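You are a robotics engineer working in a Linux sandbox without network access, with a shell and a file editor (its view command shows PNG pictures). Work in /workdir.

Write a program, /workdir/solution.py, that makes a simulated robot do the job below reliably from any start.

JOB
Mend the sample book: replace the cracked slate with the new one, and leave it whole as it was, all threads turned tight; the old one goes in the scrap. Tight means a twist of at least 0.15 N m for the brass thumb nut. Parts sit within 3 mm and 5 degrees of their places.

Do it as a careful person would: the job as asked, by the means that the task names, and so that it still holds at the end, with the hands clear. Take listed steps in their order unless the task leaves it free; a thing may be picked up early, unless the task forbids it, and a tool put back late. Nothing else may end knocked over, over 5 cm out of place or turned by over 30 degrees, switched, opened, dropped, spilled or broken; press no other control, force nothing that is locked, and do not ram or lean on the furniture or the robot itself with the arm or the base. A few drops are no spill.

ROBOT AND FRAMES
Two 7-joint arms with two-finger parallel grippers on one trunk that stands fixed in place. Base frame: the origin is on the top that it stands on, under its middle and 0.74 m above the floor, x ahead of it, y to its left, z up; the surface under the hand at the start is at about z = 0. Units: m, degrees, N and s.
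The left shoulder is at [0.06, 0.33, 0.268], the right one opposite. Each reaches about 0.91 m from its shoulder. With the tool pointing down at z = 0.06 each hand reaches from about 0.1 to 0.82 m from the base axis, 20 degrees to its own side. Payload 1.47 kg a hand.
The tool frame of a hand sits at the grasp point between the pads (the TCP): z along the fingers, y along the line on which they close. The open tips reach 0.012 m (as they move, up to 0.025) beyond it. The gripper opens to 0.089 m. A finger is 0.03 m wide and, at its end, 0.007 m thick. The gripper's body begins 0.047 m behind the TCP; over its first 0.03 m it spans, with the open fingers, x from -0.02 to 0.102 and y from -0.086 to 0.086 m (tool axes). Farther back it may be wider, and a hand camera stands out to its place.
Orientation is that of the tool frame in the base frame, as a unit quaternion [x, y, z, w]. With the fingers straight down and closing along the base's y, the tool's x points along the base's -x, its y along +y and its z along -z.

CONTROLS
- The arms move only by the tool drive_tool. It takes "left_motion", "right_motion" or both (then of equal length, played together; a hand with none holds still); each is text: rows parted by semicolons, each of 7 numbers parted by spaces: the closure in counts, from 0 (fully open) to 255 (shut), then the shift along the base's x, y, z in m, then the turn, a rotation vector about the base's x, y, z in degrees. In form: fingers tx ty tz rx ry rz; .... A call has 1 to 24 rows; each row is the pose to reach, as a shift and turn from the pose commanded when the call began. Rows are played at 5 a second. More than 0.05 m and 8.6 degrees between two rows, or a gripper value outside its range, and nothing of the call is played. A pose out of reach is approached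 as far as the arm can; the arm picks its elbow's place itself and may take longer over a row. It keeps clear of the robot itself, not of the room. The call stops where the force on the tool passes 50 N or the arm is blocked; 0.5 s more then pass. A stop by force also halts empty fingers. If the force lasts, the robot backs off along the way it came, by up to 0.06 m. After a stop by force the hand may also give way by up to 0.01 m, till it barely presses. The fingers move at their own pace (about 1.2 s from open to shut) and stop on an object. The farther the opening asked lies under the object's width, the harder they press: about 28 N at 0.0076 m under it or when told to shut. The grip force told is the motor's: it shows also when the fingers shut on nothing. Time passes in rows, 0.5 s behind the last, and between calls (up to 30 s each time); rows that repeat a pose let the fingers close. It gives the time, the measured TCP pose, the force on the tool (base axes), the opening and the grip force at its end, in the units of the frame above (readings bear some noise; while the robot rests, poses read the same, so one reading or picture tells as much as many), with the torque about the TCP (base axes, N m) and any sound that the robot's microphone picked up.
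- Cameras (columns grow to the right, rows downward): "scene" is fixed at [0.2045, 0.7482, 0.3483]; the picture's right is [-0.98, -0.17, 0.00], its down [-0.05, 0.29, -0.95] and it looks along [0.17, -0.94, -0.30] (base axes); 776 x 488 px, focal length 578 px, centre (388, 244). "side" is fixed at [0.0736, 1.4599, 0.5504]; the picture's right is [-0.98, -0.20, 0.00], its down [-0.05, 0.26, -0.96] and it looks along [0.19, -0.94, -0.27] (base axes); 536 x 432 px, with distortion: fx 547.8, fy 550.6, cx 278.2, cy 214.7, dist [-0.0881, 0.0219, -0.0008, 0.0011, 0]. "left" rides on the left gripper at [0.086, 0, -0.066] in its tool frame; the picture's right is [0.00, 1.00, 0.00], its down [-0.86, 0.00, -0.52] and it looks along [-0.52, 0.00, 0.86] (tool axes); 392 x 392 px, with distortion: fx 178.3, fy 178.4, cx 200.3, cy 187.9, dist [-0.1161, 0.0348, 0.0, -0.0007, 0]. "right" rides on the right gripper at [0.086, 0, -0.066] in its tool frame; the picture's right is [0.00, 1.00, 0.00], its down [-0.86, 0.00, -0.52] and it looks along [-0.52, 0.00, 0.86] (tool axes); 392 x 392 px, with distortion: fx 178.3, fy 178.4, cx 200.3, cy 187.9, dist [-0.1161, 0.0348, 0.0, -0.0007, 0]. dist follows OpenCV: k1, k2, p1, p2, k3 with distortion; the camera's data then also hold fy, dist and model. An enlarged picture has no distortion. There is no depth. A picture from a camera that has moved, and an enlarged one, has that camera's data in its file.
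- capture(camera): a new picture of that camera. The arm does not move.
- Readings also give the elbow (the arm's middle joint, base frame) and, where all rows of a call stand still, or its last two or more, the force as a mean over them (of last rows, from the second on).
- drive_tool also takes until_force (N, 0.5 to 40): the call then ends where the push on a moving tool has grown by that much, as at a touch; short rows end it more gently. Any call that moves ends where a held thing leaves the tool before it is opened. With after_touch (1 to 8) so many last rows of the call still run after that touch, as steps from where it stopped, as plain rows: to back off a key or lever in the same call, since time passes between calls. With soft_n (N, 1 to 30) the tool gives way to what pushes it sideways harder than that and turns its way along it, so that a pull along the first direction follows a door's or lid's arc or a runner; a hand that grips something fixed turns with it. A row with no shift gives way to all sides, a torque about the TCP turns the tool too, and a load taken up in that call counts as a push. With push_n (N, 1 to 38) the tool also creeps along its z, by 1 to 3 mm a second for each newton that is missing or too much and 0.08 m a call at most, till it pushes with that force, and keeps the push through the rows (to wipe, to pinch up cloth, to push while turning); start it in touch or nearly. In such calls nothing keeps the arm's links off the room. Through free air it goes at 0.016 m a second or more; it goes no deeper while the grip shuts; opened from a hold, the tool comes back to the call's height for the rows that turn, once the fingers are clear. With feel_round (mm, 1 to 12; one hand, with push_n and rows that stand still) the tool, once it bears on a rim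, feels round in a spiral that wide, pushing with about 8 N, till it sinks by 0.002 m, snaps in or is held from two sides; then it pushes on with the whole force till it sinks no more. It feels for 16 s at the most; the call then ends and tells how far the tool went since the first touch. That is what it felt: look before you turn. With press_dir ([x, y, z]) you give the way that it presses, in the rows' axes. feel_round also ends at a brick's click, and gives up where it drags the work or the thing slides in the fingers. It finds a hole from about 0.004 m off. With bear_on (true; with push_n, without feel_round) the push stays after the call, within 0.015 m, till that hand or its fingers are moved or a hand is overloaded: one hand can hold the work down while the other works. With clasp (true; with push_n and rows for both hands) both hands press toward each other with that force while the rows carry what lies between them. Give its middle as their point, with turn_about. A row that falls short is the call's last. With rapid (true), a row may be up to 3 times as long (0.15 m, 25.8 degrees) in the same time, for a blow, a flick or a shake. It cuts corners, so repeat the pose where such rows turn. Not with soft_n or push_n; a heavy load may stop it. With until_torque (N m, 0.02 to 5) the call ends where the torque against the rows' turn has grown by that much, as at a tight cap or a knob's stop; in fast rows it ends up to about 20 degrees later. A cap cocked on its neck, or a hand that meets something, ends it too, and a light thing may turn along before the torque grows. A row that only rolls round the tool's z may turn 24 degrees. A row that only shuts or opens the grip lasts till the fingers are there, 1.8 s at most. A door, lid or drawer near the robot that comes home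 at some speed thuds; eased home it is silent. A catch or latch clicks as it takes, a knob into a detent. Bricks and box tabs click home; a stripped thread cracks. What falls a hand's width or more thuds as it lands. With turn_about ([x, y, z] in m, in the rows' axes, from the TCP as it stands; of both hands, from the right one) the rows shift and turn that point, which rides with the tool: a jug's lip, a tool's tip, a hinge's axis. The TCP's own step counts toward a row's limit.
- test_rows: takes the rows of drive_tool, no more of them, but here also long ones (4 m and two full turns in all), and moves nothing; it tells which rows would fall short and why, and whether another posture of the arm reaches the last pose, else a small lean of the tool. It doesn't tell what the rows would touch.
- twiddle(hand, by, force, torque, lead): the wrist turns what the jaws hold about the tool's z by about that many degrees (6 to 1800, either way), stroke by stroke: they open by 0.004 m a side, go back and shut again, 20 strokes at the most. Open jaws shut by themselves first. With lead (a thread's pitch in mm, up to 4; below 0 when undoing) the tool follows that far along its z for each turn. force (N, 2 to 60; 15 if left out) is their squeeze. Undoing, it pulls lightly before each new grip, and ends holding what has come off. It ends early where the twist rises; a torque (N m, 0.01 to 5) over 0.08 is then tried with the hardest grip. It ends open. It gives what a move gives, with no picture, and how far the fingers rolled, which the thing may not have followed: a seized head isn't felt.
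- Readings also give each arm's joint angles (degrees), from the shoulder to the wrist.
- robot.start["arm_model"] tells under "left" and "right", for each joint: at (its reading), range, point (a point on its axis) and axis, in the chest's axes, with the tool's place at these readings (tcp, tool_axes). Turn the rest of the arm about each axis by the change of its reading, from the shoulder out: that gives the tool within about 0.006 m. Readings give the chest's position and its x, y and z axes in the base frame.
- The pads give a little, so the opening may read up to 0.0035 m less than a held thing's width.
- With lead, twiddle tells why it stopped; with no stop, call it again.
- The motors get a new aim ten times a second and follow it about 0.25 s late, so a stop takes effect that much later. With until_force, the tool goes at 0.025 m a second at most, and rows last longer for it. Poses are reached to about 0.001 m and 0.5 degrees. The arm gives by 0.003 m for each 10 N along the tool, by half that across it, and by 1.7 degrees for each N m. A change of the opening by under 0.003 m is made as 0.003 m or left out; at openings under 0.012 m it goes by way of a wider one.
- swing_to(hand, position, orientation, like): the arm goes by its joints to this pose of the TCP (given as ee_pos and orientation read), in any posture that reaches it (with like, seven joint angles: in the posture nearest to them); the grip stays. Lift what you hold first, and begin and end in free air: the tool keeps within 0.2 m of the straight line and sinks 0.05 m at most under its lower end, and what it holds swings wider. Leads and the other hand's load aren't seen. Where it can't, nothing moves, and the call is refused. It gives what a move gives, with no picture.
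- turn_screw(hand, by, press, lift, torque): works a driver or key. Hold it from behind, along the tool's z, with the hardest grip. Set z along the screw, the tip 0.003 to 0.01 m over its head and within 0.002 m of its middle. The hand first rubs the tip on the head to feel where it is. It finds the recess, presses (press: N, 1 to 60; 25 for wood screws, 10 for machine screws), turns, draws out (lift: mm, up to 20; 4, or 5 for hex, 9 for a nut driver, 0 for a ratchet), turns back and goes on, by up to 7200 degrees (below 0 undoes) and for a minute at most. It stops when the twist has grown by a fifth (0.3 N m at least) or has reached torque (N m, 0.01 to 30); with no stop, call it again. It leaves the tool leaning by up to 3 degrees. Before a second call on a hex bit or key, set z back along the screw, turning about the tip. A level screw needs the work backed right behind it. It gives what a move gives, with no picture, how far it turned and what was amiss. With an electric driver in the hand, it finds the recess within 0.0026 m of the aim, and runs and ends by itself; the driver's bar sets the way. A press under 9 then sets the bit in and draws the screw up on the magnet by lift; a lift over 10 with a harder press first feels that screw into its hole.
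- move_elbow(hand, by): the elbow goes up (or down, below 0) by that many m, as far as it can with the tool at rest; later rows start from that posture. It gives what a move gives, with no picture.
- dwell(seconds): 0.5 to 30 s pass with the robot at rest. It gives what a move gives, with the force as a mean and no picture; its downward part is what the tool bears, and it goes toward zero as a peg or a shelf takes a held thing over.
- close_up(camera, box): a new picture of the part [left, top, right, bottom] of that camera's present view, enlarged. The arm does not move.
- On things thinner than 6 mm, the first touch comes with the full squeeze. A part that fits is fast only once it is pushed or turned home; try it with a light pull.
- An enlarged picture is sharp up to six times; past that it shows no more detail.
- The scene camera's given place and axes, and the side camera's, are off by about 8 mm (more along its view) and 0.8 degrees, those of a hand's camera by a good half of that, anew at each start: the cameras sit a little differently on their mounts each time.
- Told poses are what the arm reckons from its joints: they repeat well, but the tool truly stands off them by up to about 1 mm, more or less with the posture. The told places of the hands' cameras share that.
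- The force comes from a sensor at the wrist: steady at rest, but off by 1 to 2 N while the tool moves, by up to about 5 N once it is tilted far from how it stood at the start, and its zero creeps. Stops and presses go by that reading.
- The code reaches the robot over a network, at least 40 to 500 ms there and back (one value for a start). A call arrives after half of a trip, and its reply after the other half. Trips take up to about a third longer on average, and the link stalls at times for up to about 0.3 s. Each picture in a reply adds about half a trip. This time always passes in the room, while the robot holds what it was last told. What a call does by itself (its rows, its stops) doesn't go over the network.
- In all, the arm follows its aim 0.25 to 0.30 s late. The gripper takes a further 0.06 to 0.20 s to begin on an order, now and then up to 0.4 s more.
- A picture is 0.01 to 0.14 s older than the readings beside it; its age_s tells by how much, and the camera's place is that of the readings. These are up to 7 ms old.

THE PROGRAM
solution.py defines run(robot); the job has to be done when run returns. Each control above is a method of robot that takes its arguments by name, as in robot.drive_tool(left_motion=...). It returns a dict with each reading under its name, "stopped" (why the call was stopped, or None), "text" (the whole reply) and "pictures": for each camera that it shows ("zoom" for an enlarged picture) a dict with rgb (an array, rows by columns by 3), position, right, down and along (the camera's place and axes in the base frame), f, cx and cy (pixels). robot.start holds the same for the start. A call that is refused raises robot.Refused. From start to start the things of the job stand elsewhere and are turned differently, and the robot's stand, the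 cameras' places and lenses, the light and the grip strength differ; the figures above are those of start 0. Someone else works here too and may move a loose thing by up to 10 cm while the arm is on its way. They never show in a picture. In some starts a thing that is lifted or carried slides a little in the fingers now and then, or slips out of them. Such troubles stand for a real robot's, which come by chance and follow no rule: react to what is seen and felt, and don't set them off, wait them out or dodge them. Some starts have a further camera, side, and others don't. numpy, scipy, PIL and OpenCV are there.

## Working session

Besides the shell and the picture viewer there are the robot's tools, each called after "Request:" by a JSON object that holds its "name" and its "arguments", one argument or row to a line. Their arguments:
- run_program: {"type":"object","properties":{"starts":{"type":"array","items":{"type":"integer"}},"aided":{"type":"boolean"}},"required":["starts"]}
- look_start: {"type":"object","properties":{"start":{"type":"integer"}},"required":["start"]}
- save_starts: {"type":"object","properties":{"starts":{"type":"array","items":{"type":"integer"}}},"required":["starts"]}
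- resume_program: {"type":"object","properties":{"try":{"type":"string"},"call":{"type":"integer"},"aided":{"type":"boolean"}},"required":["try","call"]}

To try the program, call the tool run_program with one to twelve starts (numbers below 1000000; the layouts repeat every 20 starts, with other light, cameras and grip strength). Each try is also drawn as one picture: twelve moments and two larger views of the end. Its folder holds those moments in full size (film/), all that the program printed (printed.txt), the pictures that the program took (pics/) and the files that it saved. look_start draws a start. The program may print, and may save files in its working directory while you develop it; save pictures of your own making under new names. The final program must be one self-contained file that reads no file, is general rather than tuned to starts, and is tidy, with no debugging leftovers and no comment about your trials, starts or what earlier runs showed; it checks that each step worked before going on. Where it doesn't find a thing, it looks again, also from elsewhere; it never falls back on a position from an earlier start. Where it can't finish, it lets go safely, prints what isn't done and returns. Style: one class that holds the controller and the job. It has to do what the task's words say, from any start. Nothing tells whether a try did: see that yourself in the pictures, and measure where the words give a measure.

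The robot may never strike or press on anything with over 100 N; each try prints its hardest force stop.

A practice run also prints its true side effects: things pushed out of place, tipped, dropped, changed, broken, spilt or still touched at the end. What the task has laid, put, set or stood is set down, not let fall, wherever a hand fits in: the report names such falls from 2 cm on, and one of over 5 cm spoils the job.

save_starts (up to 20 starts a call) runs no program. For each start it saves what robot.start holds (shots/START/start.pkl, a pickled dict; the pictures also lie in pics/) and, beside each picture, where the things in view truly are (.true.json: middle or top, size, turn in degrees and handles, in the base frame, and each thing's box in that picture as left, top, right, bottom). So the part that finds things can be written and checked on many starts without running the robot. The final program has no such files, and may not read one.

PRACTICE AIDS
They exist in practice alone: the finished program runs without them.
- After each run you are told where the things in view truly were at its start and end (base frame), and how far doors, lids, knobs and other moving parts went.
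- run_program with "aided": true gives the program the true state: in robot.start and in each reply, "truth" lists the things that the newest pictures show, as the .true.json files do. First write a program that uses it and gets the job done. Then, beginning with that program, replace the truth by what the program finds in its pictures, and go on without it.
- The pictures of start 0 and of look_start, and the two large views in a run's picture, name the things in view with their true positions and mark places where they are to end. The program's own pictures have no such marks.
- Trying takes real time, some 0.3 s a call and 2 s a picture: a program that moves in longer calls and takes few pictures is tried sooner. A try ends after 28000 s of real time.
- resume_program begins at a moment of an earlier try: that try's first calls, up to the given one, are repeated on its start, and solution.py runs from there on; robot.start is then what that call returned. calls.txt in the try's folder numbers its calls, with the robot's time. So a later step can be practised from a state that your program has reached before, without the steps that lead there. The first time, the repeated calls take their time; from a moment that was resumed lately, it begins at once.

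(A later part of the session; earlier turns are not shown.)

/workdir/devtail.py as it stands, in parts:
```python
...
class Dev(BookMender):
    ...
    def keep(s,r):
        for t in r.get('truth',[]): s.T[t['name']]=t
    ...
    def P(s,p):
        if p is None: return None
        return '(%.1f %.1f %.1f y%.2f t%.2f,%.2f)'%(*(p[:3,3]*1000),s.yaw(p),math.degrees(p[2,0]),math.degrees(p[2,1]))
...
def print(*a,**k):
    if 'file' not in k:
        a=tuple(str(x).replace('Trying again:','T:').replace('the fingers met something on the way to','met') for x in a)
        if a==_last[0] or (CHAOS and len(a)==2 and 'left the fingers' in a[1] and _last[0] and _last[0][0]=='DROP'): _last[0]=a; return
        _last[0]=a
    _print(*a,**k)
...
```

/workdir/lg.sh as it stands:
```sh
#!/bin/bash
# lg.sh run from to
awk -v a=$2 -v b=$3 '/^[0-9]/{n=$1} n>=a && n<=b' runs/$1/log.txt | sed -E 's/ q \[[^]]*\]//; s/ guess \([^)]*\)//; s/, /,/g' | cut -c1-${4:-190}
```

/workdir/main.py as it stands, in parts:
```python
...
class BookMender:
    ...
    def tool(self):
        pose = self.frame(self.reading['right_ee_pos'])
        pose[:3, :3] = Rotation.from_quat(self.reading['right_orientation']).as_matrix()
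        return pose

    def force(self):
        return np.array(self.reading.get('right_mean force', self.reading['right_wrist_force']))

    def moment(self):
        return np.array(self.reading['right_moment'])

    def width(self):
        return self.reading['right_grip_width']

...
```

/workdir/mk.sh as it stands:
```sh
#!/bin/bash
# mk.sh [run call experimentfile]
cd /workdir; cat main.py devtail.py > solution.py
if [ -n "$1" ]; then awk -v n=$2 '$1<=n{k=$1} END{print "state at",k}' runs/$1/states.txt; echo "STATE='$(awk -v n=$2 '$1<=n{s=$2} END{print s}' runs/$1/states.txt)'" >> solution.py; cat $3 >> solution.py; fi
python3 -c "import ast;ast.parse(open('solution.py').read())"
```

```bash
cd /workdir && ./lg.sh 048_start3008 20 60 170; echo; ./lg.sh 048_start3005 20 45 170
```

```text
20 40s travel<locate (300.2 -118.4 139.4 y45.13 t-0.06,-0.15) F [0.0,0.3,0.5] M [-0.03,-0.01,0.01] w88.8 
21 PIC confirm<locate
   fit 11 thumb nut (300.4 -118.8 80.6 y-44.59 t-0.00,-0.00) 
   NOTE thumb nut (300.4 -118.8 80.6 y-44.59 t-0.00,0.00) moved 0.2 
22 45s travel<lower_open_hand (300.5 -118.6 139.4 y-33.46 t-0.07,-0.22) F [-0.1,-0.1,0.4] M [0.01,-0.01,0.01] w88.8 
23 46s set_opening<lower_open_hand (300.5 -118.6 139.3 y-33.46 t-0.07,-0.22) F [-0.2,-0.0,0.4] M [0.0,-0.02,0.0] w43.9 
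24 48s lower_open_hand<grasp_nut (300.5 -119.5 118.9 y-33.46 t-0.07,-0.22) F [-0.3,0.0,0.1] M [0.01,-0.04,0.01] w43.9 
25 50s lower_open_hand<grasp_nut (300.6 -118.3 94.0 y-33.46 t-0.07,-0.22) F [-0.2,-0.1,0.4] M [0.02,-0.02,0.0] w43.9 
26 51s unscrew<pick (300.6 -118.3 94.1 y-33.46 t-0.07,-0.22) F [-0.2,0.0,0.3] M [-0.01,-0.05,0.01] w43.9 
27 53s set_opening<close_on (300.4 -119.1 93.7 y-33.35 t-0.03,-0.11) F [-1.1,-1.2,0.6] M [-0.01,0.0,0.01] w29.0 
28 55s unscrew<pick (300.2 -119.2 93.8 y-23.65 t-0.14,-0.09) F [0.8,0.5,-3.0] M [0.04,-0.06,0.05] w29.0 
29 58s unscrew<pick (300.5 -118.3 94.6 y116.40 t-0.10,0.06) F [-0.1,-0.2,-4.0] M [0.08,-0.06,0.03] w29.0 
30 60s set_opening<unscrew (300.3 -118.5 93.0 y116.40 t-0.10,0.06) F [-0.1,-0.1,0.3] M [0.01,0.0,0.01] w44.6 
31 63s unscrew<pick (300.5 -119.0 94.8 y-33.61 t-0.22,0.07) F [-0.2,0.2,0.2] M [-0.04,-0.01,0.0] w44.6 
32 65s set_opening<close_on (300.6 -118.8 94.9 y-33.61 t-0.22,0.07) F [-0.1,0.6,0.3] M [-0.05,-0.02,0.01] w30.0 
33 66s unscrew<pick (300.6 -118.8 94.9 y-23.77 t-0.22,0.05) F [1.0,1.3,-2.4] M [-0.03,-0.02,0.0] w30.0 
34 69s unscrew<pick (300.3 -118.4 95.6 y116.82 t-0.22,-0.14) F [-2.0,2.4,-2.6] M [0.03,-0.04,-0.01] w30.0 
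35 71s set_opening<unscrew (300.3 -118.4 95.6 y116.91 t-0.22,-0.14) F [-0.3,0.2,0.1] M [-0.03,-0.03,0.0] w43.9 
36 73s unscrew<pick (300.7 -118.8 95.2 y-33.35 t-0.29,-0.15) F [-0.1,0.2,0.2] M [-0.02,-0.01,0.01] w43.9 
37 75s set_opening<close_on (300.7 -118.9 95.2 y-33.35 t-0.29,-0.15) F [-0.3,-0.0,0.4] M [-0.01,-0.02,-0.01] w27.7 
38 76s unscrew<pick (300.8 -118.8 95.2 y-23.65 t-0.25,-0.07) F [0.5,0.8,-1.3] M [0.01,-0.05,-0.01] w27.7 
39 79s unscrew<pick (300.2 -118.2 95.8 y116.91 t-0.12,-0.20) F [-2.6,2.8,-1.3] M [0.01,-0.02,-0.02] w27.7 
40 80s unscrew<pick (299.8 -118.9 95.7 y116.82 t-0.02,-0.26) F [-0.9,0.2,0.4] M [-0.05,-0.02,0.03] w27.7 {'stopped': "stopped in row 3 (right hand): the force on the tool
41 82s set_opening<unscrew (300.6 -118.6 95.8 y116.66 t-0.12,-0.20) F [-0.6,-0.1,0.4] M [0.02,-0.03,0.0] w43.9 
42 85s unscrew<pick (300.9 -118.5 95.4 y-34.08 t0.18,0.19) F [-0.1,-0.1,0.3] M [0.04,-0.01,0.0] w43.9 
43 86s set_opening<close_on (300.5 -119.3 95.4 y-34.08 t0.10,0.33) F [-1.4,-1.6,1.3] M [-0.02,0.03,0.0] w29.7 
44 88s unscrew<pick (300.5 -119.2 95.4 y-24.24 t0.10,0.45) F [-0.7,-2.2,0.1] M [0.02,-0.01,-0.02] w29.7 
45 90s unscrew<pick (299.9 -118.8 95.9 y116.09 t-0.29,0.18) F [-4.3,-0.6,0.2] M [0.02,-0.09,-0.01] w29.7 
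46 92s unscrew<pick (300.2 -118.6 95.9 y116.24 t-0.13,0.22) F [-4.4,1.0,0.2] M [0.01,-0.04,-0.02] w29.7 {'stopped': "stopped in row 3 (right hand): the force on the tool 
47 94s set_opening<unscrew (300.2 -118.6 95.9 y116.09 t-0.33,0.34) F [-0.7,-0.1,0.3] M [-0.01,-0.1,0.0] w43.9 
48 97s unscrew<pick (301.2 -118.9 96.2 y-34.08 t-0.04,0.25) F [-0.1,0.2,0.0] M [-0.01,-0.04,0.0] w43.9 
49 98s set_opening<close_on (300.9 -119.2 96.2 y-34.08 t-0.01,0.36) F [-0.7,-0.4,0.5] M [-0.06,0.0,0.0] w29.7 
50 100s unscrew<pick (300.9 -119.1 96.2 y-24.13 t0.05,0.22) F [-0.6,-2.3,-0.1] M [-0.18,0.08,0.0] w29.7 
51 102s unscrew<pick (300.0 -118.5 96.5 y116.40 t0.06,0.10) F [-3.7,1.4,-0.6] M [0.07,-0.07,-0.01] w29.7 
52 104s unscrew<pick (300.0 -118.6 96.5 y116.91 t0.12,0.20) F [-4.2,0.7,0.4] M [0.04,-0.05,-0.01] w29.7 {'stopped': "stopped in row 2 (right hand): the force on the tool 
53 105s set_opening<unscrew (300.0 -118.6 96.4 y117.07 t0.12,0.20) F [-0.5,-0.2,0.2] M [0.01,-0.03,0.01] w43.6 
54 108s unscrew<pick (302.1 -118.5 97.0 y-34.69 t0.11,-0.03) F [0.1,0.2,0.4] M [-0.04,0.01,0.0] w43.6 
55 110s set_opening<close_on (301.1 -119.4 96.7 y-34.66 t0.14,0.08) F [-1.4,-1.0,1.4] M [-0.08,0.04,0.02] w27.7 
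56 111s unscrew<pick (301.2 -119.3 96.8 y-24.60 t0.14,0.09) F [-0.3,-1.9,-3.0] M [-0.04,-0.07,-0.01] w27.7 
57 114s unscrew<pick (301.2 -118.1 97.2 y115.83 t0.10,-0.06) F [-3.4,2.8,-3.0] M [-0.01,-0.11,-0.01] w27.7 
58 116s set_opening<unscrew (301.1 -118.1 97.2 y116.15 t0.10,-0.06) F [-0.5,-0.2,0.2] M [-0.03,-0.02,0.01] w43.9 
59 119s unscrew<pick (302.1 -118.7 97.2 y-34.80 t-0.03,-0.11) F [-0.1,0.2,0.2] M [-0.02,0.01,0.01] w43.9 
60 121s set_opening<close_on (301.9 -119.0 97.2 y-34.80 t-0.11,0.03) F [-0.6,-0.4,0.6] M [-0.07,0.01,0.01] w29.7 

20 36s travel<locate (318.2 -194.5 139.3 y30.02 t0.39,-0.13) F [0.0,0.1,0.0] M [0.0,0.0,0.01] w88.7 
21 PIC confirm<locate
   fit 8 thumb nut (317.2 -193.7 80.2 y-138.59 t0.00,-0.00) 
   NOTE thumb nut (317.2 -193.7 80.2 y-138.59 t-0.00,0.00) moved 0.4 
22 40s travel<lower_open_hand (317.7 -194.4 139.6 y-46.92 t0.11,-0.05) F [0.1,0.1,-0.1] M [-0.01,0.02,0.0] w88.7 
23 41s set_opening<lower_open_hand (317.7 -194.4 139.4 y-46.92 t0.11,-0.05) F [0.1,0.1,-0.2] M [0.0,0.0,0.0] w43.7 
24 42s lower_open_hand<grasp_nut (317.6 -194.8 118.4 y-46.92 t0.11,-0.05) F [0.5,0.2,0.1] M [-0.02,0.06,0.0] w43.7 
25 44s lower_open_hand<grasp_nut (317.1 -194.9 92.6 y-46.92 t0.05,0.11) F [0.0,0.1,0.1] M [-0.01,0.0,0.01] w43.7 
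26 46s unscrew<pick (317.3 -194.8 93.0 y-46.77 t0.11,-0.05) F [0.0,0.2,0.1] M [-0.02,0.0,0.0] w43.7 
27 47s set_opening<close_on (318.0 -194.1 93.1 y-46.77 t0.11,-0.05) F [0.3,0.6,0.2] M [-0.02,-0.02,0.01] w30.1 
28 48s unscrew<pick (317.9 -194.1 93.1 y-37.20 t0.07,-0.15) F [3.5,3.6,-2.6] M [-0.04,0.02,-0.05] w30.1 
29 51s unscrew<pick (317.5 -193.7 93.6 y103.24 t0.57,-0.02) F [3.3,2.7,-3.0] M [0.03,0.07,-0.01] w30.1 
30 52s set_opening<unscrew (317.5 -193.6 93.6 y103.24 t0.57,-0.02) F [0.2,0.1,-0.1] M [-0.01,0.01,0.0] w44.0 
31 55s unscrew<pick (317.6 -194.5 93.6 y-46.67 t-0.05,-0.11) F [0.1,0.1,0.1] M [0.0,0.02,-0.01] w44.0 
32 56s set_opening<close_on (317.9 -194.3 93.8 y-47.18 t0.01,-0.26) F [0.7,0.6,0.1] M [-0.02,-0.01,0.0] w29.1 
33 58s unscrew<pick (317.9 -194.2 93.8 y-36.83 t0.04,-0.25) F [1.7,0.7,-2.4] M [0.02,-0.04,-0.02] w29.1 
34 60s unscrew<pick (317.6 -193.8 94.3 y103.07 t0.41,-0.03) F [0.5,0.4,-3.1] M [-0.01,0.02,0.02] w28.8 
35 62s set_opening<unscrew (317.8 -193.8 95.4 y103.07 t0.41,-0.03) F [0.1,0.2,-0.8] M [0.0,0.0,0.0] w44.0 
36 64s unscrew<pick (317.2 -194.2 94.1 y-46.77 t0.21,-0.09) F [0.1,0.1,0.1] M [-0.02,0.04,0.01] w44.0 
37 66s set_opening<close_on (317.6 -194.0 94.2 y-46.77 t0.16,-0.20) F [0.8,0.6,0.0] M [0.0,-0.04,0.02] w28.8 
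38 67s unscrew<pick (317.6 -194.0 94.3 y-36.98 t0.18,-0.18) F [2.0,0.9,-2.6] M [0.0,0.01,0.01] w27.9 
39 70s unscrew<pick (317.6 -194.1 94.8 y102.75 t0.09,-0.07) F [0.4,0.4,-3.0] M [-0.02,0.08,-0.02] w27.9 
40 71s set_opening<unscrew (317.7 -194.2 94.7 y102.75 t0.18,-0.14) F [-0.1,0.0,-0.1] M [0.0,0.01,0.0] w44.0 
41 74s unscrew<pick (317.3 -194.4 94.7 y-46.77 t0.11,-0.05) F [0.2,0.2,-0.1] M [-0.03,0.0,0.01] w44.0 
42 76s set_opening<close_on (317.6 -194.3 94.8 y-46.77 t0.21,-0.09) F [0.5,0.4,-0.0] M [0.02,0.01,0.0] w29.5 
43 77s unscrew<pick (317.6 -194.3 94.8 y-36.94 t0.22,-0.07) F [2.3,1.4,-3.8] M [-0.11,0.05,0.01] w29.5 
44 80s unscrew<pick (317.5 -194.2 95.3 y103.24 t0.16,0.02) F [0.6,0.4,-3.3] M [-0.05,0.0,0.03] w29.5 
45 81s set_opening<unscrew (317.5 -194.1 96.4 y103.24 t0.16,0.02) F [0.2,0.3,-0.8] M [-0.02,0.01,0.0] w43.7 
```

```bash
cd /workdir && ./lg.sh 048_start3008 60 118 150 | grep -v "close_on\|set_opening" | cut -c1-150; ls runs/048_start3008/film | head -20
```

```text
61 122s unscrew<pick (301.9 -119.0 97.2 y-24.82 t-0.11,0.02) F [0.4,0.1,-1.4] M [0.01,-0.08,-0.01] w29.7 
62 125s unscrew<pick (301.3 -118.7 97.7 y115.48 t-0.10,0.06) F [-2.1,2.2,-1.1] M [0.03,-0.03,-0.02] w29.7 
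63 126s unscrew<pick (301.0 -119.5 97.9 y115.58 t-0.10,0.06) F [-1.6,-1.1,0.5] M [-0.03,-0.01,0.0] w29.7 {'stopped': "stopped in row 2 (right hand): t
65 130s unscrew<pick (301.2 -118.3 97.3 y-33.97 t-0.07,-0.22) F [-0.2,0.3,0.3] M [-0.07,-0.08,0.0] w43.9 
67 133s unscrew<pick (300.7 -119.3 97.3 y-23.90 t-0.14,-0.09) F [0.1,-2.1,-3.8] M [-0.15,0.04,-0.02] w29.7 
68 136s unscrew<pick (301.4 -118.7 97.5 y116.15 t0.13,-0.22) F [0.4,-0.2,-5.6] M [0.03,-0.06,0.01] w29.7 
70 140s unscrew<pick (301.1 -118.4 98.7 y-33.97 t-0.10,-0.33) F [-0.1,0.0,0.4] M [0.03,0.01,0.0] w43.6 
72 143s unscrew<pick (301.3 -118.2 98.8 y-24.24 t-0.07,-0.34) F [1.2,1.1,-2.2] M [-0.04,-0.03,0.0] w27.7 
73 146s unscrew<pick (300.5 -117.7 99.1 y116.66 t-0.08,-0.35) F [-3.0,2.4,-2.0] M [0.06,-0.05,-0.01] w27.7 
75 151s unscrew<pick (301.4 -118.7 98.6 y-33.83 t0.26,-0.32) F [-0.1,0.2,0.1] M [-0.02,-0.04,0.01] w43.9 
77 154s unscrew<pick (301.4 -118.8 98.6 y-23.90 t0.20,-0.16) F [0.6,0.8,-2.3] M [-0.03,-0.06,-0.02] w29.7 
78 156s unscrew<pick (299.9 -117.5 99.2 y116.24 t0.23,-0.28) F [-3.7,2.1,-1.3] M [0.09,-0.05,-0.02] w29.7 
79 158s unscrew<pick (299.9 -117.9 99.1 y116.50 t0.27,-0.44) F [-3.1,1.2,0.6] M [0.03,0.09,-0.01] w29.7 {'stopped': "stopped in row 4 (right hand): th
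81 162s unscrew<pick (302.2 -119.3 99.6 y-34.19 t-0.29,0.21) F [-0.2,0.2,0.1] M [-0.01,-0.06,0.01] w43.9 
83 165s unscrew<pick (301.9 -119.5 99.4 y-24.24 t-0.29,0.30) F [0.7,0.5,-4.2] M [0.02,-0.11,0.0] w29.7 
84 168s unscrew<pick (300.8 -119.1 100.0 y116.15 t-0.10,0.06) F [-4.1,3.0,-2.9] M [0.06,-0.03,-0.02] w29.7 
86 172s unscrew<pick (301.7 -119.0 100.3 y-33.97 t-0.33,0.10) F [-0.2,0.1,0.4] M [0.02,-0.02,0.01] w43.6 
88 175s unscrew<pick (300.7 -119.9 100.1 y-24.24 t-0.40,0.32) F [-3.6,-0.3,0.1] M [0.05,-0.15,-0.01] w27.7 
89 178s unscrew<pick (302.1 -121.4 100.4 y115.42 t-0.51,0.05) F [0.5,-4.7,0.2] M [-0.19,-0.03,-0.02] w27.7 
90 179s unscrew<pick (302.1 -121.4 100.4 y115.32 t-0.51,0.05) F [0.7,-3.8,0.9] M [-0.09,-0.03,0.02] w27.7 {'stopped': "stopped in row 3 (right hand): 
92 184s unscrew<pick (299.7 -116.6 99.8 y-33.10 t0.57,0.31) F [0.0,0.3,0.4] M [-0.02,0.02,0.0] w43.9 
94 187s unscrew<pick (298.5 -118.5 100.5 y-23.54 t0.03,0.70) F [-5.3,-4.1,1.5] M [-0.14,-0.02,-0.04] w29.7 
95 190s unscrew<pick (300.5 -116.9 101.0 y116.82 t0.16,0.04) F [0.9,1.1,-3.2] M [-0.01,-0.08,0.02] w27.7 
97 194s unscrew<pick (299.8 -116.4 101.3 y-33.24 t0.29,0.15) F [-0.1,0.4,0.3] M [-0.07,0.0,0.0] w43.9 
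99 197s unscrew<pick (300.1 -115.9 101.6 y-23.32 t0.36,0.04) F [1.4,3.2,-0.3] M [-0.03,-0.03,-0.01] w29.7 
100 200s unscrew<pick (298.7 -115.2 102.1 y117.33 t0.63,0.15) F [-3.3,6.4,0.4] M [0.02,0.12,-0.02] w29.7 
101 201s unscrew<pick (298.2 -116.0 102.1 y117.33 t0.37,0.17) F [-2.7,1.4,1.9] M [-0.05,0.06,0.02] w29.7 {'stopped': "stopped in row 3 (right hand): t
103 205s unscrew<pick (302.4 -119.0 101.8 y-34.19 t-0.11,0.03) F [-0.2,0.4,0.2] M [-0.04,-0.04,0.01] w43.6 
105 208s unscrew<pick (302.5 -118.7 101.8 y-24.37 t-0.11,0.02) F [0.6,2.1,-2.3] M [-0.01,-0.06,-0.02] w29.7 
106 211s unscrew<pick (300.0 -119.3 102.4 y115.99 t0.10,-0.06) F [-6.3,2.8,0.3] M [0.05,0.09,-0.02] w29.7 
107 213s unscrew<pick (301.3 -119.6 106.3 y115.99 t-0.06,-0.10) F [-1.4,-0.1,2.4] M [-0.06,-0.07,0.0] w29.7 {'stopped': "stopped in row 6 (right hand)
109 217s unscrew<pick (301.4 -118.1 100.9 y-34.08 t-0.14,-0.08) F [-0.5,0.2,-0.1] M [-0.04,-0.07,0.01] w43.6 
111 220s unscrew<pick (300.2 -120.1 99.3 y-24.01 t-0.26,0.41) F [-2.5,-1.6,-2.7] M [0.0,0.2,-0.02] w28.1 
112 223s unscrew<pick (301.9 -117.9 103.2 y116.30 t-0.17,0.38) F [0.0,0.9,1.8] M [-0.02,0.0,0.0] w28.1 
113 225s unscrew<pick (301.8 -118.5 110.0 y116.24 t-0.07,0.32) F [-0.4,0.5,-0.9] M [-0.07,-0.06,0.0] w28.1 
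114 226s lift<lift (301.6 -118.6 116.0 y116.24 t-0.07,0.32) F [-0.4,0.2,-0.5] M [-0.03,-0.05,0.0] w28.1 
   SPOT thumb nut (410.0 -10.0 14.0 y120.00 t0.00,0.00)
115 229s travel<carry_over (410.6 -9.8 116.3 y119.84 t-0.07,0.57) F [-0.4,-0.1,-0.5] M [0.02,-0.06,0.0] w28.1 
116 PIC inspect_load<inspect_load
   fit 12 thumb nut (410.5 -7.8 104.7 y119.84 t0.01,-0.25) 
   in hand True (1.8 -0.8 -11.6 y-0.00 t0.00,0.00)
117 231s lay_down<lay_down (411.0 -9.8 68.8 y119.84 t-0.18,0.37) F [-0.3,0.4,-0.3] M [-0.06,-0.05,0.0] w28.1 
118 233s lay_down<lay_down (411.6 -9.5 36.5 y119.84 t-0.18,0.37) F [-0.3,-0.1,-0.4] M [0.02,-0.05,0.0] w28.1 
00_0s.png
01_37s.png
02_75s.png
03_97s.png
04_140s.png
05_194s.png
06_271s.png
07_378s.png
08_519s.png
09_608s.png
10_711s.png
11_793s.png
```

View /workdir/runs/048_start3008/film.png

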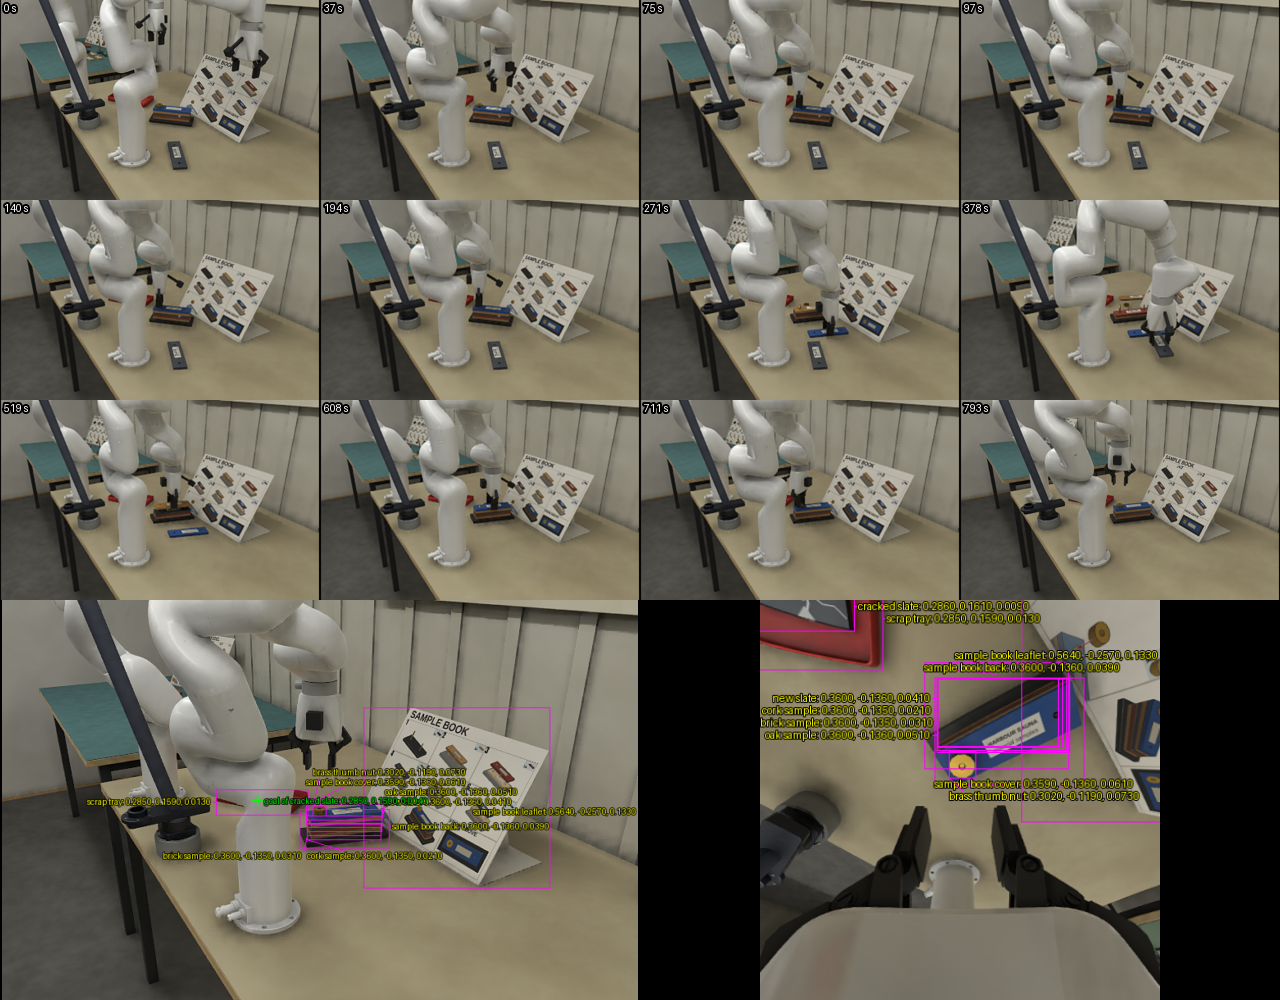

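```bash
cd /workdir && python3 -c "
import cv2,numpy as np,glob
fs=sorted(glob.glob('runs/048_start3008/film/*.png'))[:7]
ims=[cv2.imread(f) for f in fs]; print(ims[0].shape)
h,w=ims[0].shape[:2]
c=[cv2.resize(i[int(h*.40):int(h*.72),int(w*.40):int(w*.68)],None,fx=2,fy=2,interpolation=cv2.INTER_CUBIC) for i in ims[1:]]
cv2.imwrite('v/a.png',np.vstack([np.hstack(c[:3]),np.hstack(c[3:6])]))
"
```

```text
(400, 640, 3)
```

View /workdir/v/a.png

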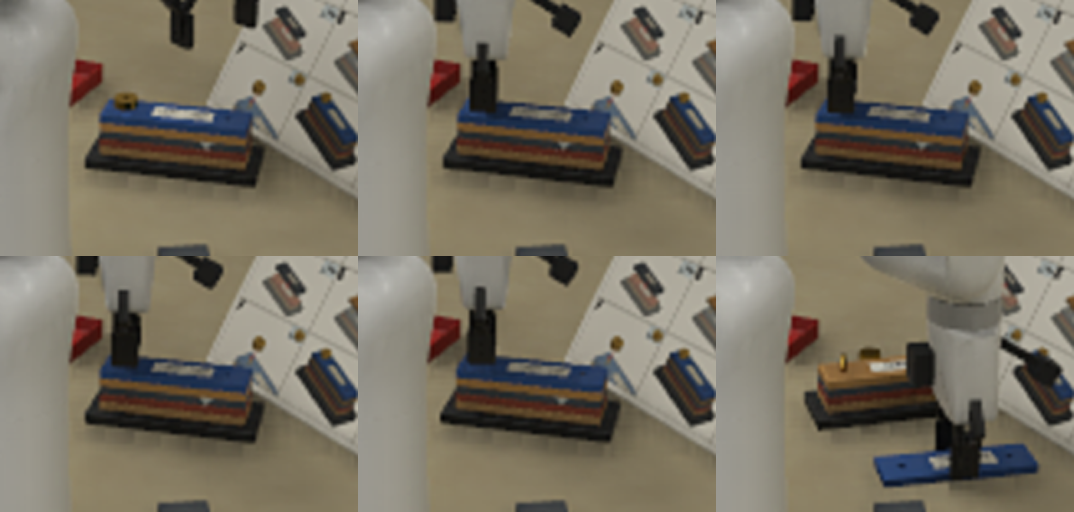

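```bash
cd /workdir && sed -n 103,116p runs/048_start3008/calls.txt | cut -c1-420; ./lg.sh 048_start3008 101 113 260; ls runs/048_start3008 | head -8; awk '{print $1}' runs/048_start3008/states.txt | tr '\n' ' ' | cut -c1-200
```

```text
103 205.2 s drive_tool
104 206.8 s drive_tool
105 208.1 s drive_tool
106 210.9 s drive_tool
107 212.8 s drive_tool
108 214.2 s drive_tool
109 217.0 s drive_tool
110 218.6 s drive_tool
111 219.8 s drive_tool
112 222.6 s drive_tool
113 225.0 s drive_tool
114 226.3 s drive_tool
115 228.9 s drive_tool
116 229.2 s close_up
101 201s unscrew<pick (298.2 -116.0 102.1 y117.33 t0.37,0.17) F [-2.7,1.4,1.9] M [-0.05,0.06,0.02] w29.7 {'stopped': "stopped in row 3 (right hand): the force on the tool changed by as much as was asked; the commanded pose now lies on the row's line,as far alo
102 202s set_opening<unscrew (300.3 -116.3 102.0 y116.82 t0.38,0.17) F [-1.3,0.6,0.6] M [-0.03,-0.07,0.0] w43.6 
103 205s unscrew<pick (302.4 -119.0 101.8 y-34.19 t-0.11,0.03) F [-0.2,0.4,0.2] M [-0.04,-0.04,0.01] w43.6 
104 207s set_opening<close_on (302.2 -119.3 101.7 y-34.19 t-0.11,0.03) F [-0.6,-0.2,0.4] M [-0.12,-0.01,0.0] w29.7 
105 208s unscrew<pick (302.5 -118.7 101.8 y-24.37 t-0.11,0.02) F [0.6,2.1,-2.3] M [-0.01,-0.06,-0.02] w29.7 
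106 211s unscrew<pick (300.0 -119.3 102.4 y115.99 t0.10,-0.06) F [-6.3,2.8,0.3] M [0.05,0.09,-0.02] w29.7 
107 213s unscrew<pick (301.3 -119.6 106.3 y115.99 t-0.06,-0.10) F [-1.4,-0.1,2.4] M [-0.06,-0.07,0.0] w29.7 {'stopped': "stopped in row 6 (right hand): the force on the tool changed by as much as was asked; the commanded pose now lies on the row's line,as far 
108 214s set_opening<unscrew (302.8 -119.4 105.1 y115.99 t-0.06,-0.10) F [-0.4,0.3,0.6] M [-0.1,-0.01,0.0] w43.6 
109 217s unscrew<pick (301.4 -118.1 100.9 y-34.08 t-0.14,-0.08) F [-0.5,0.2,-0.1] M [-0.04,-0.07,0.01] w43.6 
110 219s set_opening<close_on (299.3 -120.6 99.7 y-34.08 t-0.19,0.54) F [-2.8,-3.2,1.8] M [-0.13,0.09,-0.01] w29.7 
111 220s unscrew<pick (300.2 -120.1 99.3 y-24.01 t-0.26,0.41) F [-2.5,-1.6,-2.7] M [0.0,0.2,-0.02] w28.1 
112 223s unscrew<pick (301.9 -117.9 103.2 y116.30 t-0.17,0.38) F [0.0,0.9,1.8] M [-0.02,0.0,0.0] w28.1 
113 225s unscrew<pick (301.8 -118.5 110.0 y116.24 t-0.07,0.32) F [-0.4,0.5,-0.9] M [-0.07,-0.06,0.0] w28.1 
calls.txt
film
film.png
fit001.jpg
fit002.jpg
fit003.jpg
fit004.jpg
fit005.jpg
3 4 5 6 8 10 12 14 16 18 20 115 123 125 127 128 136 143 145 146 153 160 162 163 170 172 181 184 185 189 199 209 218 220 221 248 250 258 260 261 295 297 305 307 308 330 332 341 343 344 356 420 421 
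```

```bash
cd /workdir && awk '$1>=24 && $1<=113 && /unscrew<pick/' runs/048_start3008/log.txt | sed -E 's/ M \[[^]]*\]//; s/\{.*//; s/unscrew<pick//' | awk 'NR%4==1' | cut -c1-150; cat > x1.py <<'E'
def experiment(d):
    import re
    def T():
        r=d.robot.capture(camera='scene'); d.keep(r); print({k[-9:]:(t['centre'],t['yaw'],t['tilt']) for k,t in d.T.items() if k in('sample book back','brass thumb nut')})
    T()
E
./mk.sh 048_start3008 106 x1.py
```

```text
26 51s  (300.6 -118.3 94.1 y-33.46 t-0.07,-0.22) F [-0.2, 0.0, 0.3] w43.9 q [28, -16, 14, 158, 7, 38, 70] 
33 66s  (300.6 -118.8 94.9 y-23.77 t-0.22,0.05) F [1.0, 1.3, -2.4] w30.0 q [29, -16, 13, 157, 6, 38, 60] 
39 79s  (300.2 -118.2 95.8 y116.91 t-0.12,-0.20) F [-2.6, 2.8, -1.3] w27.7 q [49, -16, -8, 157, -4, 38, -73] 
45 90s  (299.9 -118.8 95.9 y116.09 t-0.29,0.18) F [-4.3, -0.6, 0.2] w29.7 q [49, -16, -8, 158, -4, 38, -71] 
51 102s  (300.0 -118.5 96.5 y116.40 t0.06,0.10) F [-3.7, 1.4, -0.6] w29.7 q [50, -16, -9, 158, -4, 38, -72] 
57 114s  (301.2 -118.1 97.2 y115.83 t0.10,-0.06) F [-3.4, 2.8, -3.0] w27.7 q [49, -16, -8, 157, -3, 38, -72] 
63 126s  (301.0 -119.5 97.9 y115.58 t-0.10,0.06) F [-1.6, -1.1, 0.5] w29.7 q [49, -16, -8, 157, -4, 39, -72] 
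70 140s  (301.1 -118.4 98.7 y-33.97 t-0.10,-0.33) F [-0.1, 0.0, 0.4] w43.6 q [26, -17, 16, 157, 7, 39, 70] 
77 154s  (301.4 -118.8 98.6 y-23.90 t0.20,-0.16) F [0.6, 0.8, -2.3] w29.7 q [28, -17, 15, 157, 6, 39, 60] 
83 165s  (301.9 -119.5 99.4 y-24.24 t-0.29,0.30) F [0.7, 0.5, -4.2] w29.7 q [27, -16, 14, 157, 7, 40, 60] 
89 178s  (302.1 -121.4 100.4 y115.42 t-0.51,0.05) F [0.5, -4.7, 0.2] w27.7 q [48, -17, -7, 157, -4, 39, -71] 
95 190s  (300.5 -116.9 101.0 y116.82 t0.16,0.04) F [0.9, 1.1, -3.2] w27.7 q [49, -16, -8, 157, -3, 39, -73] 
101 201s  (298.2 -116.0 102.1 y117.33 t0.37,0.17) F [-2.7, 1.4, 1.9] w29.7 q [49, -17, -8, 157, -3, 39, -73] 
107 213s  (301.3 -119.6 106.3 y115.99 t-0.06,-0.10) F [-1.4, -0.1, 2.4] w29.7 q [48, -17, -7, 157, -3, 41, -73] 
113 225s  (301.8 -118.5 110.0 y116.24 t-0.07,0.32) F [-0.4, 0.5, -0.9] w28.1 q [48, -18, -7, 157, -4, 41, -72] 
state at 20
```

Request:
{"name": "resume_program", "arguments": {
  "try": "048_start3008",
  "call": 108,
  "aided": true
}}

```text
start 3008: the program ran to its end; ended at 215 s after 1 calls; force stops 0; side effects: none; picture: runs/049_start3008/film.png
truly, at the start (base frame, m): sample book back middle [0.343, -0.161, 0.039], turned -45.0 degrees; cork sample middle [0.343, -0.161, 0.021], turned -45.0 degrees; brick sample middle [0.343, -0.161, 0.031], turned -45.0 degrees; new slate middle [0.205, -0.405, 0.005], turned 64.0 degrees; oak sample middle [0.343, -0.161, 0.051], turned -45.0 degrees; sample book cover middle [0.343, -0.161, 0.061], turned -45.0 degrees; brass thumb nut middle [0.301, -0.119, 0.073], turned -45.0 degrees; cracked slate middle [0.343, -0.161, 0.041], turned -45.0 degrees; scrap top [0.285, 0.159, 0.004], turned -56.0 degrees; sample book leaflet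 middle [0.563, -0.257, 0.133], turned -90.0 degrees; scrap tray middle [0.285, 0.159, 0.013], turned -56.0 degrees
truly, at the end (base frame, m): sample book back middle [0.345, -0.164, 0.039], turned -43.0 degrees; cork sample middle [0.345, -0.164, 0.021], turned -43.0 degrees; brick sample middle [0.345, -0.164, 0.031], turned -43.0 degrees; new slate middle [0.205, -0.405, 0.005], turned 64.0 degrees; oak sample middle [0.346, -0.164, 0.051], turned -43.0 degrees; sample book cover middle [0.345, -0.164, 0.061], turned -43.0 degrees; brass thumb nut middle [0.302, -0.123, 0.08], turned 47.0 degrees; cracked slate middle [0.345, -0.164, 0.041], turned -43.0 degrees; scrap top [0.285, 0.159, 0.004], turned -56.0 degrees; sample book leaflet middle [0.563, -0.257, 0.133], turned -90.0 degrees; scrap tray middle [0.285, 0.159, 0.013], turned -56.0 degrees
{'book back': ([0.345, -0.164, 0.039], -43.0, 0), 'thumb nut': ([0.302, -0.123, 0.08], 47.0, 0)}
calls 20 time 214.2
```

Request:
{"name": "resume_program", "arguments": {
  "try": "048_start3008",
  "call": 112,
  "aided": true
}}

```text
start 3008: the program ran to its end; ended at 223 s after 1 calls; force stops 0; side effects: book nut is still touched; picture: runs/050_start3008/film.png
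truly, at the start (base frame, m): sample book back middle [0.343, -0.161, 0.039], turned -45.0 degrees; cork sample middle [0.343, -0.161, 0.021], turned -45.0 degrees; brick sample middle [0.343, -0.161, 0.031], turned -45.0 degrees; new slate middle [0.205, -0.405, 0.005], turned 64.0 degrees; oak sample middle [0.343, -0.161, 0.051], turned -45.0 degrees; sample book cover middle [0.343, -0.161, 0.061], turned -45.0 degrees; brass thumb nut middle [0.301, -0.119, 0.073], turned -45.0 degrees; cracked slate middle [0.343, -0.161, 0.041], turned -45.0 degrees; scrap top [0.285, 0.159, 0.004], turned -56.0 degrees; sample book leaflet middle [0.563, -0.257, 0.133], turned -90.0 degrees; scrap tray middle [0.285, 0.159, 0.013], turned -56.0 degrees
truly, at the end (base frame, m): sample book back middle [0.361, -0.135, 0.039], turned -17.0 degrees; cork sample middle [0.361, -0.135, 0.021], turned -17.0 degrees; brick sample middle [0.361, -0.135, 0.031], turned -17.0 degrees; new slate middle [0.205, -0.405, 0.005], turned 64.0 degrees; oak sample middle [0.361, -0.135, 0.051], turned -17.0 degrees; sample book cover middle [0.361, -0.135, 0.061], turned -17.0 degrees; brass thumb nut middle [0.301, -0.116, 0.085], turned -178.0 degrees; cracked slate middle [0.361, -0.135, 0.041], turned -17.0 degrees; scrap top [0.285, 0.159, 0.004], turned -56.0 degrees; sample book leaflet middle [0.564, -0.257, 0.133], turned -90.0 degrees; scrap tray middle [0.285, 0.159, 0.013], turned -56.0 degrees
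{'book back': ([0.361, -0.135, 0.039], -17.0, 0), 'thumb nut': ([0.301, -0.116, 0.085], -178.0, 1)}
calls 20 time 222.6
```

```bash
cd /workdir && cat > x1.py <<'E'
def experiment(d):
    def T():
        r=d.robot.capture(camera='scene'); d.keep(r); print(d.P(d.tool()),d.force().round(1),d.moment(),d.width(),{k[-9:]:(t['centre'],t['yaw'],t['tilt']) for k,t in d.T.items() if k in('sample book back','brass thumb nut')})
    d.reading=d.robot.start
    T()
    for i in range(7):
        r=d.robot.drive_tool(right_motion='255 0 0 0.00007 0 0 20'); d.reading=r; T()
E
./mk.sh 048_start3008 106 x1.py
```

```text
state at 20
```

Request:
{"name": "resume_program", "arguments": {
  "try": "048_start3008",
  "call": 111,
  "aided": true
}}

```text
start 3008: the program ran to its end; ended at 230 s after 15 calls; force stops 0; side effects: book nut is still touched; picture: runs/051_start3008/film.png
truly, at the start (base frame, m): sample book back middle [0.343, -0.161, 0.039], turned -45.0 degrees; cork sample middle [0.343, -0.161, 0.021], turned -45.0 degrees; brick sample middle [0.343, -0.161, 0.031], turned -45.0 degrees; new slate middle [0.205, -0.405, 0.005], turned 64.0 degrees; oak sample middle [0.343, -0.161, 0.051], turned -45.0 degrees; sample book cover middle [0.343, -0.161, 0.061], turned -45.0 degrees; brass thumb nut middle [0.301, -0.119, 0.073], turned -45.0 degrees; cracked slate middle [0.343, -0.161, 0.041], turned -45.0 degrees; scrap top [0.285, 0.159, 0.004], turned -56.0 degrees; sample book leaflet middle [0.563, -0.257, 0.133], turned -90.0 degrees; scrap tray middle [0.285, 0.159, 0.013], turned -56.0 degrees
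truly, at the end (base frame, m): sample book back middle [0.354, -0.149, 0.039], turned -32.0 degrees; cork sample middle [0.354, -0.149, 0.021], turned -31.0 degrees; brick sample middle [0.354, -0.149, 0.031], turned -31.0 degrees; new slate middle [0.205, -0.405, 0.005], turned 64.0 degrees; oak sample middle [0.354, -0.15, 0.051], turned -31.0 degrees; sample book cover middle [0.354, -0.15, 0.061], turned -31.0 degrees; brass thumb nut middle [0.301, -0.116, 0.085], turned -178.0 degrees; cracked slate middle [0.354, -0.149, 0.041], turned -32.0 degrees; scrap top [0.285, 0.159, 0.004], turned -56.0 degrees; sample book leaflet middle [0.563, -0.257, 0.133], turned -90.0 degrees; scrap tray middle [0.285, 0.159, 0.013], turned -56.0 degrees
(300.0 -120.3 99.2 y-24.01 t-0.26,0.41) [-2.5 -1.6 -2.7] [ 0.    0.2  -0.02] 0.0281 {'book back': ([0.346, -0.163, 0.039], -44.0, 0), 'thumb nut': ([0.303, -0.121, 0.08], 45.0, 0)}
(300.3 -119.5 99.2 y-4.36 t-0.34,0.01) [-0.9 -1.1 -7.5] [-0.11  0.01 -0.26] 0.0281 {'book back': ([0.355, -0.15, 0.039], -31.0, 0), 'thumb nut': ([0.304, -0.118, 0.084], 62.0, 0)}
(300.7 -119.2 100.9 y15.74 t-0.23,-0.03) [-1.4 -1.8 -0.6] [-0.09  0.    0.  ] 0.0281 {'book back': ([0.355, -0.15, 0.039], -31.0, 0), 'thumb nut': ([0.304, -0.118, 0.083], 81.0, 0)}
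(301.0 -119.3 101.6 y36.25 t-0.29,0.15) [-1.7 -4.6  0.8] [-0.15  0.   -0.01] 0.0281 {'book back': ([0.355, -0.15, 0.039], -31.0, 0), 'thumb nut': ([0.303, -0.118, 0.083], 102.0, 0)}
(301.5 -120.1 102.1 y56.05 t-0.21,0.15) [-0.4 -2.7 -1.4] [-0.12  0.01  0.  ] 0.0281 {'book back': ([0.355, -0.15, 0.039], -31.0, 0), 'thumb nut': ([0.303, -0.118, 0.083], 122.0, 0)}
(301.9 -120.7 101.8 y75.94 t-0.07,0.09) [ 0.7 -6.2  0.2] [-0.2  -0.05 -0.02] 0.0281 {'book back': ([0.355, -0.15, 0.039], -31.0, 0), 'thumb nut': ([0.303, -0.118, 0.083], 142.0, 0)}
(302.7 -120.5 102.2 y95.84 t-0.18,0.32) [ 1.4 -6.   0.1] [-0.24 -0.16 -0.01] 0.0281 {'book back': ([0.355, -0.15, 0.039], -31.0, 0), 'thumb nut': ([0.303, -0.118, 0.083], 161.0, 0)}
(302.4 -118.0 103.3 y116.09 t-0.13,0.22) [0.  1.3 0.7] [-0.13 -0.04  0.  ] 0.0281 {'book back': ([0.354, -0.149, 0.039], -32.0, 0), 'thumb nut': ([0.302, -0.116, 0.085], -178.0, 0)}
calls 20 time 229.8
```

```bash
cd /workdir && cat > x1.py <<'E'
def experiment(d):
    def T():
        r=d.robot.capture(camera='scene'); d.keep(r); print(d.P(d.tool()),d.force().round(1),d.moment(),d.width(),[(t['centre'],t['yaw'],t['tilt']) for k,t in d.T.items() if k in('sample book back','brass thumb nut')])
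    d.reading=d.robot.start
    T()
    for i in range(10):
        r=d.robot.drive_tool(right_motion='255 0 0 0.00001 0 0 3'); d.reading=r; T()
    print(r['text'][:1500])
E
./mk.sh 048_start3008 106 x1.py
```

```text
state at 20
```

Request:
{"name": "resume_program", "arguments": {
  "try": "048_start3008",
  "call": 111,
  "aided": true
}}

```text
start 3008: the program ran to its end; ended at 234 s after 21 calls; force stops 0; side effects: book nut is still touched; picture: runs/052_start3008/film.png
truly, at the start (base frame, m): sample book back middle [0.343, -0.161, 0.039], turned -45.0 degrees; cork sample middle [0.343, -0.161, 0.021], turned -45.0 degrees; brick sample middle [0.343, -0.161, 0.031], turned -45.0 degrees; new slate middle [0.205, -0.405, 0.005], turned 64.0 degrees; oak sample middle [0.343, -0.161, 0.051], turned -45.0 degrees; sample book cover middle [0.343, -0.161, 0.061], turned -45.0 degrees; brass thumb nut middle [0.301, -0.119, 0.073], turned -45.0 degrees; cracked slate middle [0.343, -0.161, 0.041], turned -45.0 degrees; scrap top [0.285, 0.159, 0.004], turned -56.0 degrees; sample book leaflet middle [0.563, -0.257, 0.133], turned -90.0 degrees; scrap tray middle [0.285, 0.159, 0.013], turned -56.0 degrees
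truly, at the end (base frame, m): sample book back middle [0.346, -0.162, 0.039], turned -44.0 degrees; cork sample middle [0.346, -0.162, 0.021], turned -44.0 degrees; brick sample middle [0.346, -0.162, 0.031], turned -44.0 degrees; new slate middle [0.205, -0.405, 0.005], turned 64.0 degrees; oak sample middle [0.346, -0.162, 0.051], turned -44.0 degrees; sample book cover middle [0.346, -0.162, 0.061], turned -44.0 degrees; brass thumb nut middle [0.304, -0.119, 0.083], turned 73.0 degrees; cracked slate middle [0.346, -0.162, 0.041], turned -44.0 degrees; scrap top [0.285, 0.159, 0.004], turned -56.0 degrees; sample book leaflet middle [0.563, -0.257, 0.133], turned -90.0 degrees; scrap tray middle [0.285, 0.159, 0.013], turned -56.0 degrees
4.01 t-0.26,0.41) [-2.5 -1.6 -2.7] [ 0.    0.2  -0.02] 0.0281 [([0.346, -0.163, 0.039], -44.0, 0), ([0.303, -0.121, 0.08], 45.0, 0)]
(300.0 -120.4 99.3 y-20.98 t-0.30,0.29) [-1.2 -2.4 -2.4] [-0.25  0.07 -0.03] 0.0281 [([0.346, -0.163, 0.039], -44.0, 0), ([0.303, -0.121, 0.08], 48.0, 0)]
(300.6 -119.4 101.8 y-17.95 t-0.08,0.24) [-1.1 -2.9 -0.6] [-0.17  0.03 -0.01] 0.0277 [([0.346, -0.162, 0.039], -44.0, 0), ([0.304, -0.12, 0.083], 49.0, 0)]
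(300.5 -119.5 101.6 y-14.93 t-0.08,0.24) [-2.4 -3.7  0.5] [-0.18  0.03 -0.01] 0.0277 [([0.346, -0.162, 0.039], -44.0, 0), ([0.303, -0.12, 0.083], 52.0, 0)]
(300.4 -119.6 101.3 y-12.05 t-0.10,0.13) [-2.3 -3.9  0.2] [-0.14  0.02 -0.02] 0.0277 [([0.346, -0.162, 0.039], -44.0, 0), ([0.303, -0.12, 0.082], 55.0, 0)]
(300.5 -119.5 101.4 y-9.06 t-0.30,0.60) [-2.5 -4.2 -0.8] [-0.15  0.   -0.02] 0.0277 [([0.346, -0.162, 0.039], -44.0, 0), ([0.303, -0.12, 0.082], 58.0, 0)]
(300.3 -120.3 100.9 y-6.19 t-0.21,0.36) [-2.2 -3.7 -0.9] [-0.13  0.   -0.01] 0.0277 [([0.346, -0.162, 0.039], -44.0, 0), ([0.303, -0.12, 0.082], 61.0, 0)]
(300.6 -119.9 101.1 y-2.98 t-0.45,0.47) [-2.2 -4.5 -0.3] [-0.12  0.02 -0.02] 0.0277 [([0.346, -0.162, 0.039], -44.0, 0), ([0.304, -0.12, 0.082], 64.0, 0)]
(300.5 -119.4 101.5 y-0.00 t-0.23,0.23) [-2.6 -3.7  1. ] [-0.15  0.01 -0.01] 0.0277 [([0.346, -0.162, 0.039], -44.0, 0), ([0.304, -0.119, 0.083], 67.0, 0)]
(300.5 -119.5 101.2 y2.98 t-0.23,0.22) [-2.7 -3.6  0.4] [-0.12  0.   -0.02] 0.0277 [([0.346, -0.162, 0.039], -44.0, 0), ([0.304, -0.119, 0.082], 70.0, 0)]
(300.5 -119.7 101.3 y5.96 t-0.24,0.22) [-3.1 -2.8  1.4] [-0.2  -0.02 -0.01] 0.0277 [([0.346, -0.162, 0.039], -44.0, 0), ([0.304, -0.119, 0.083], 73.0, 0)]
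time_s: 234.0
left_ee_pos: [0.257, 0.365, 0.5202]
left_orientation: [0.996, 0.086, 0.001, 0.001]
left_wrist_force: [-0.5, -0.2, -0.2]
left_moment: [0.03, -0.08, 0.0]
left_grip_width: 0.0888
left_gripper_force: 0.0
left_joint angles: [-9.8, -37.6, -0.2, 98.4, 0.0, 119.2, 0.0]
left_elbow: [-0.075, 0.307, 0.532]
right_ee_pos: [0.3005, -0.1197, 0.1013]
right_orientation: [0.999, 0.052, -0.002, 0.002]
right_wrist_force: [-3.1, -2.8, 1.4]
right_moment: [-0.2, -0.02, -0.01]
right_grip_width: 0.0277
right_gripper_force: 27.6
right_joint angles: [30.2, -16.8, 11.5, 157.0, 5.1, 39.8, 31.4]
right_elbow: [0.0239, -0.339, 0.563]
right joints allow a turn about the tool's z of: [190.0, -220.0]
chest position: [-0.0001, -0.0, 0.2679]
chest axes: [[1.0, 0.0, 0.0], [0.0, 1.0, 0.0], [0.0, 0.0, 1.0]]
calls 20 time 234.0
```

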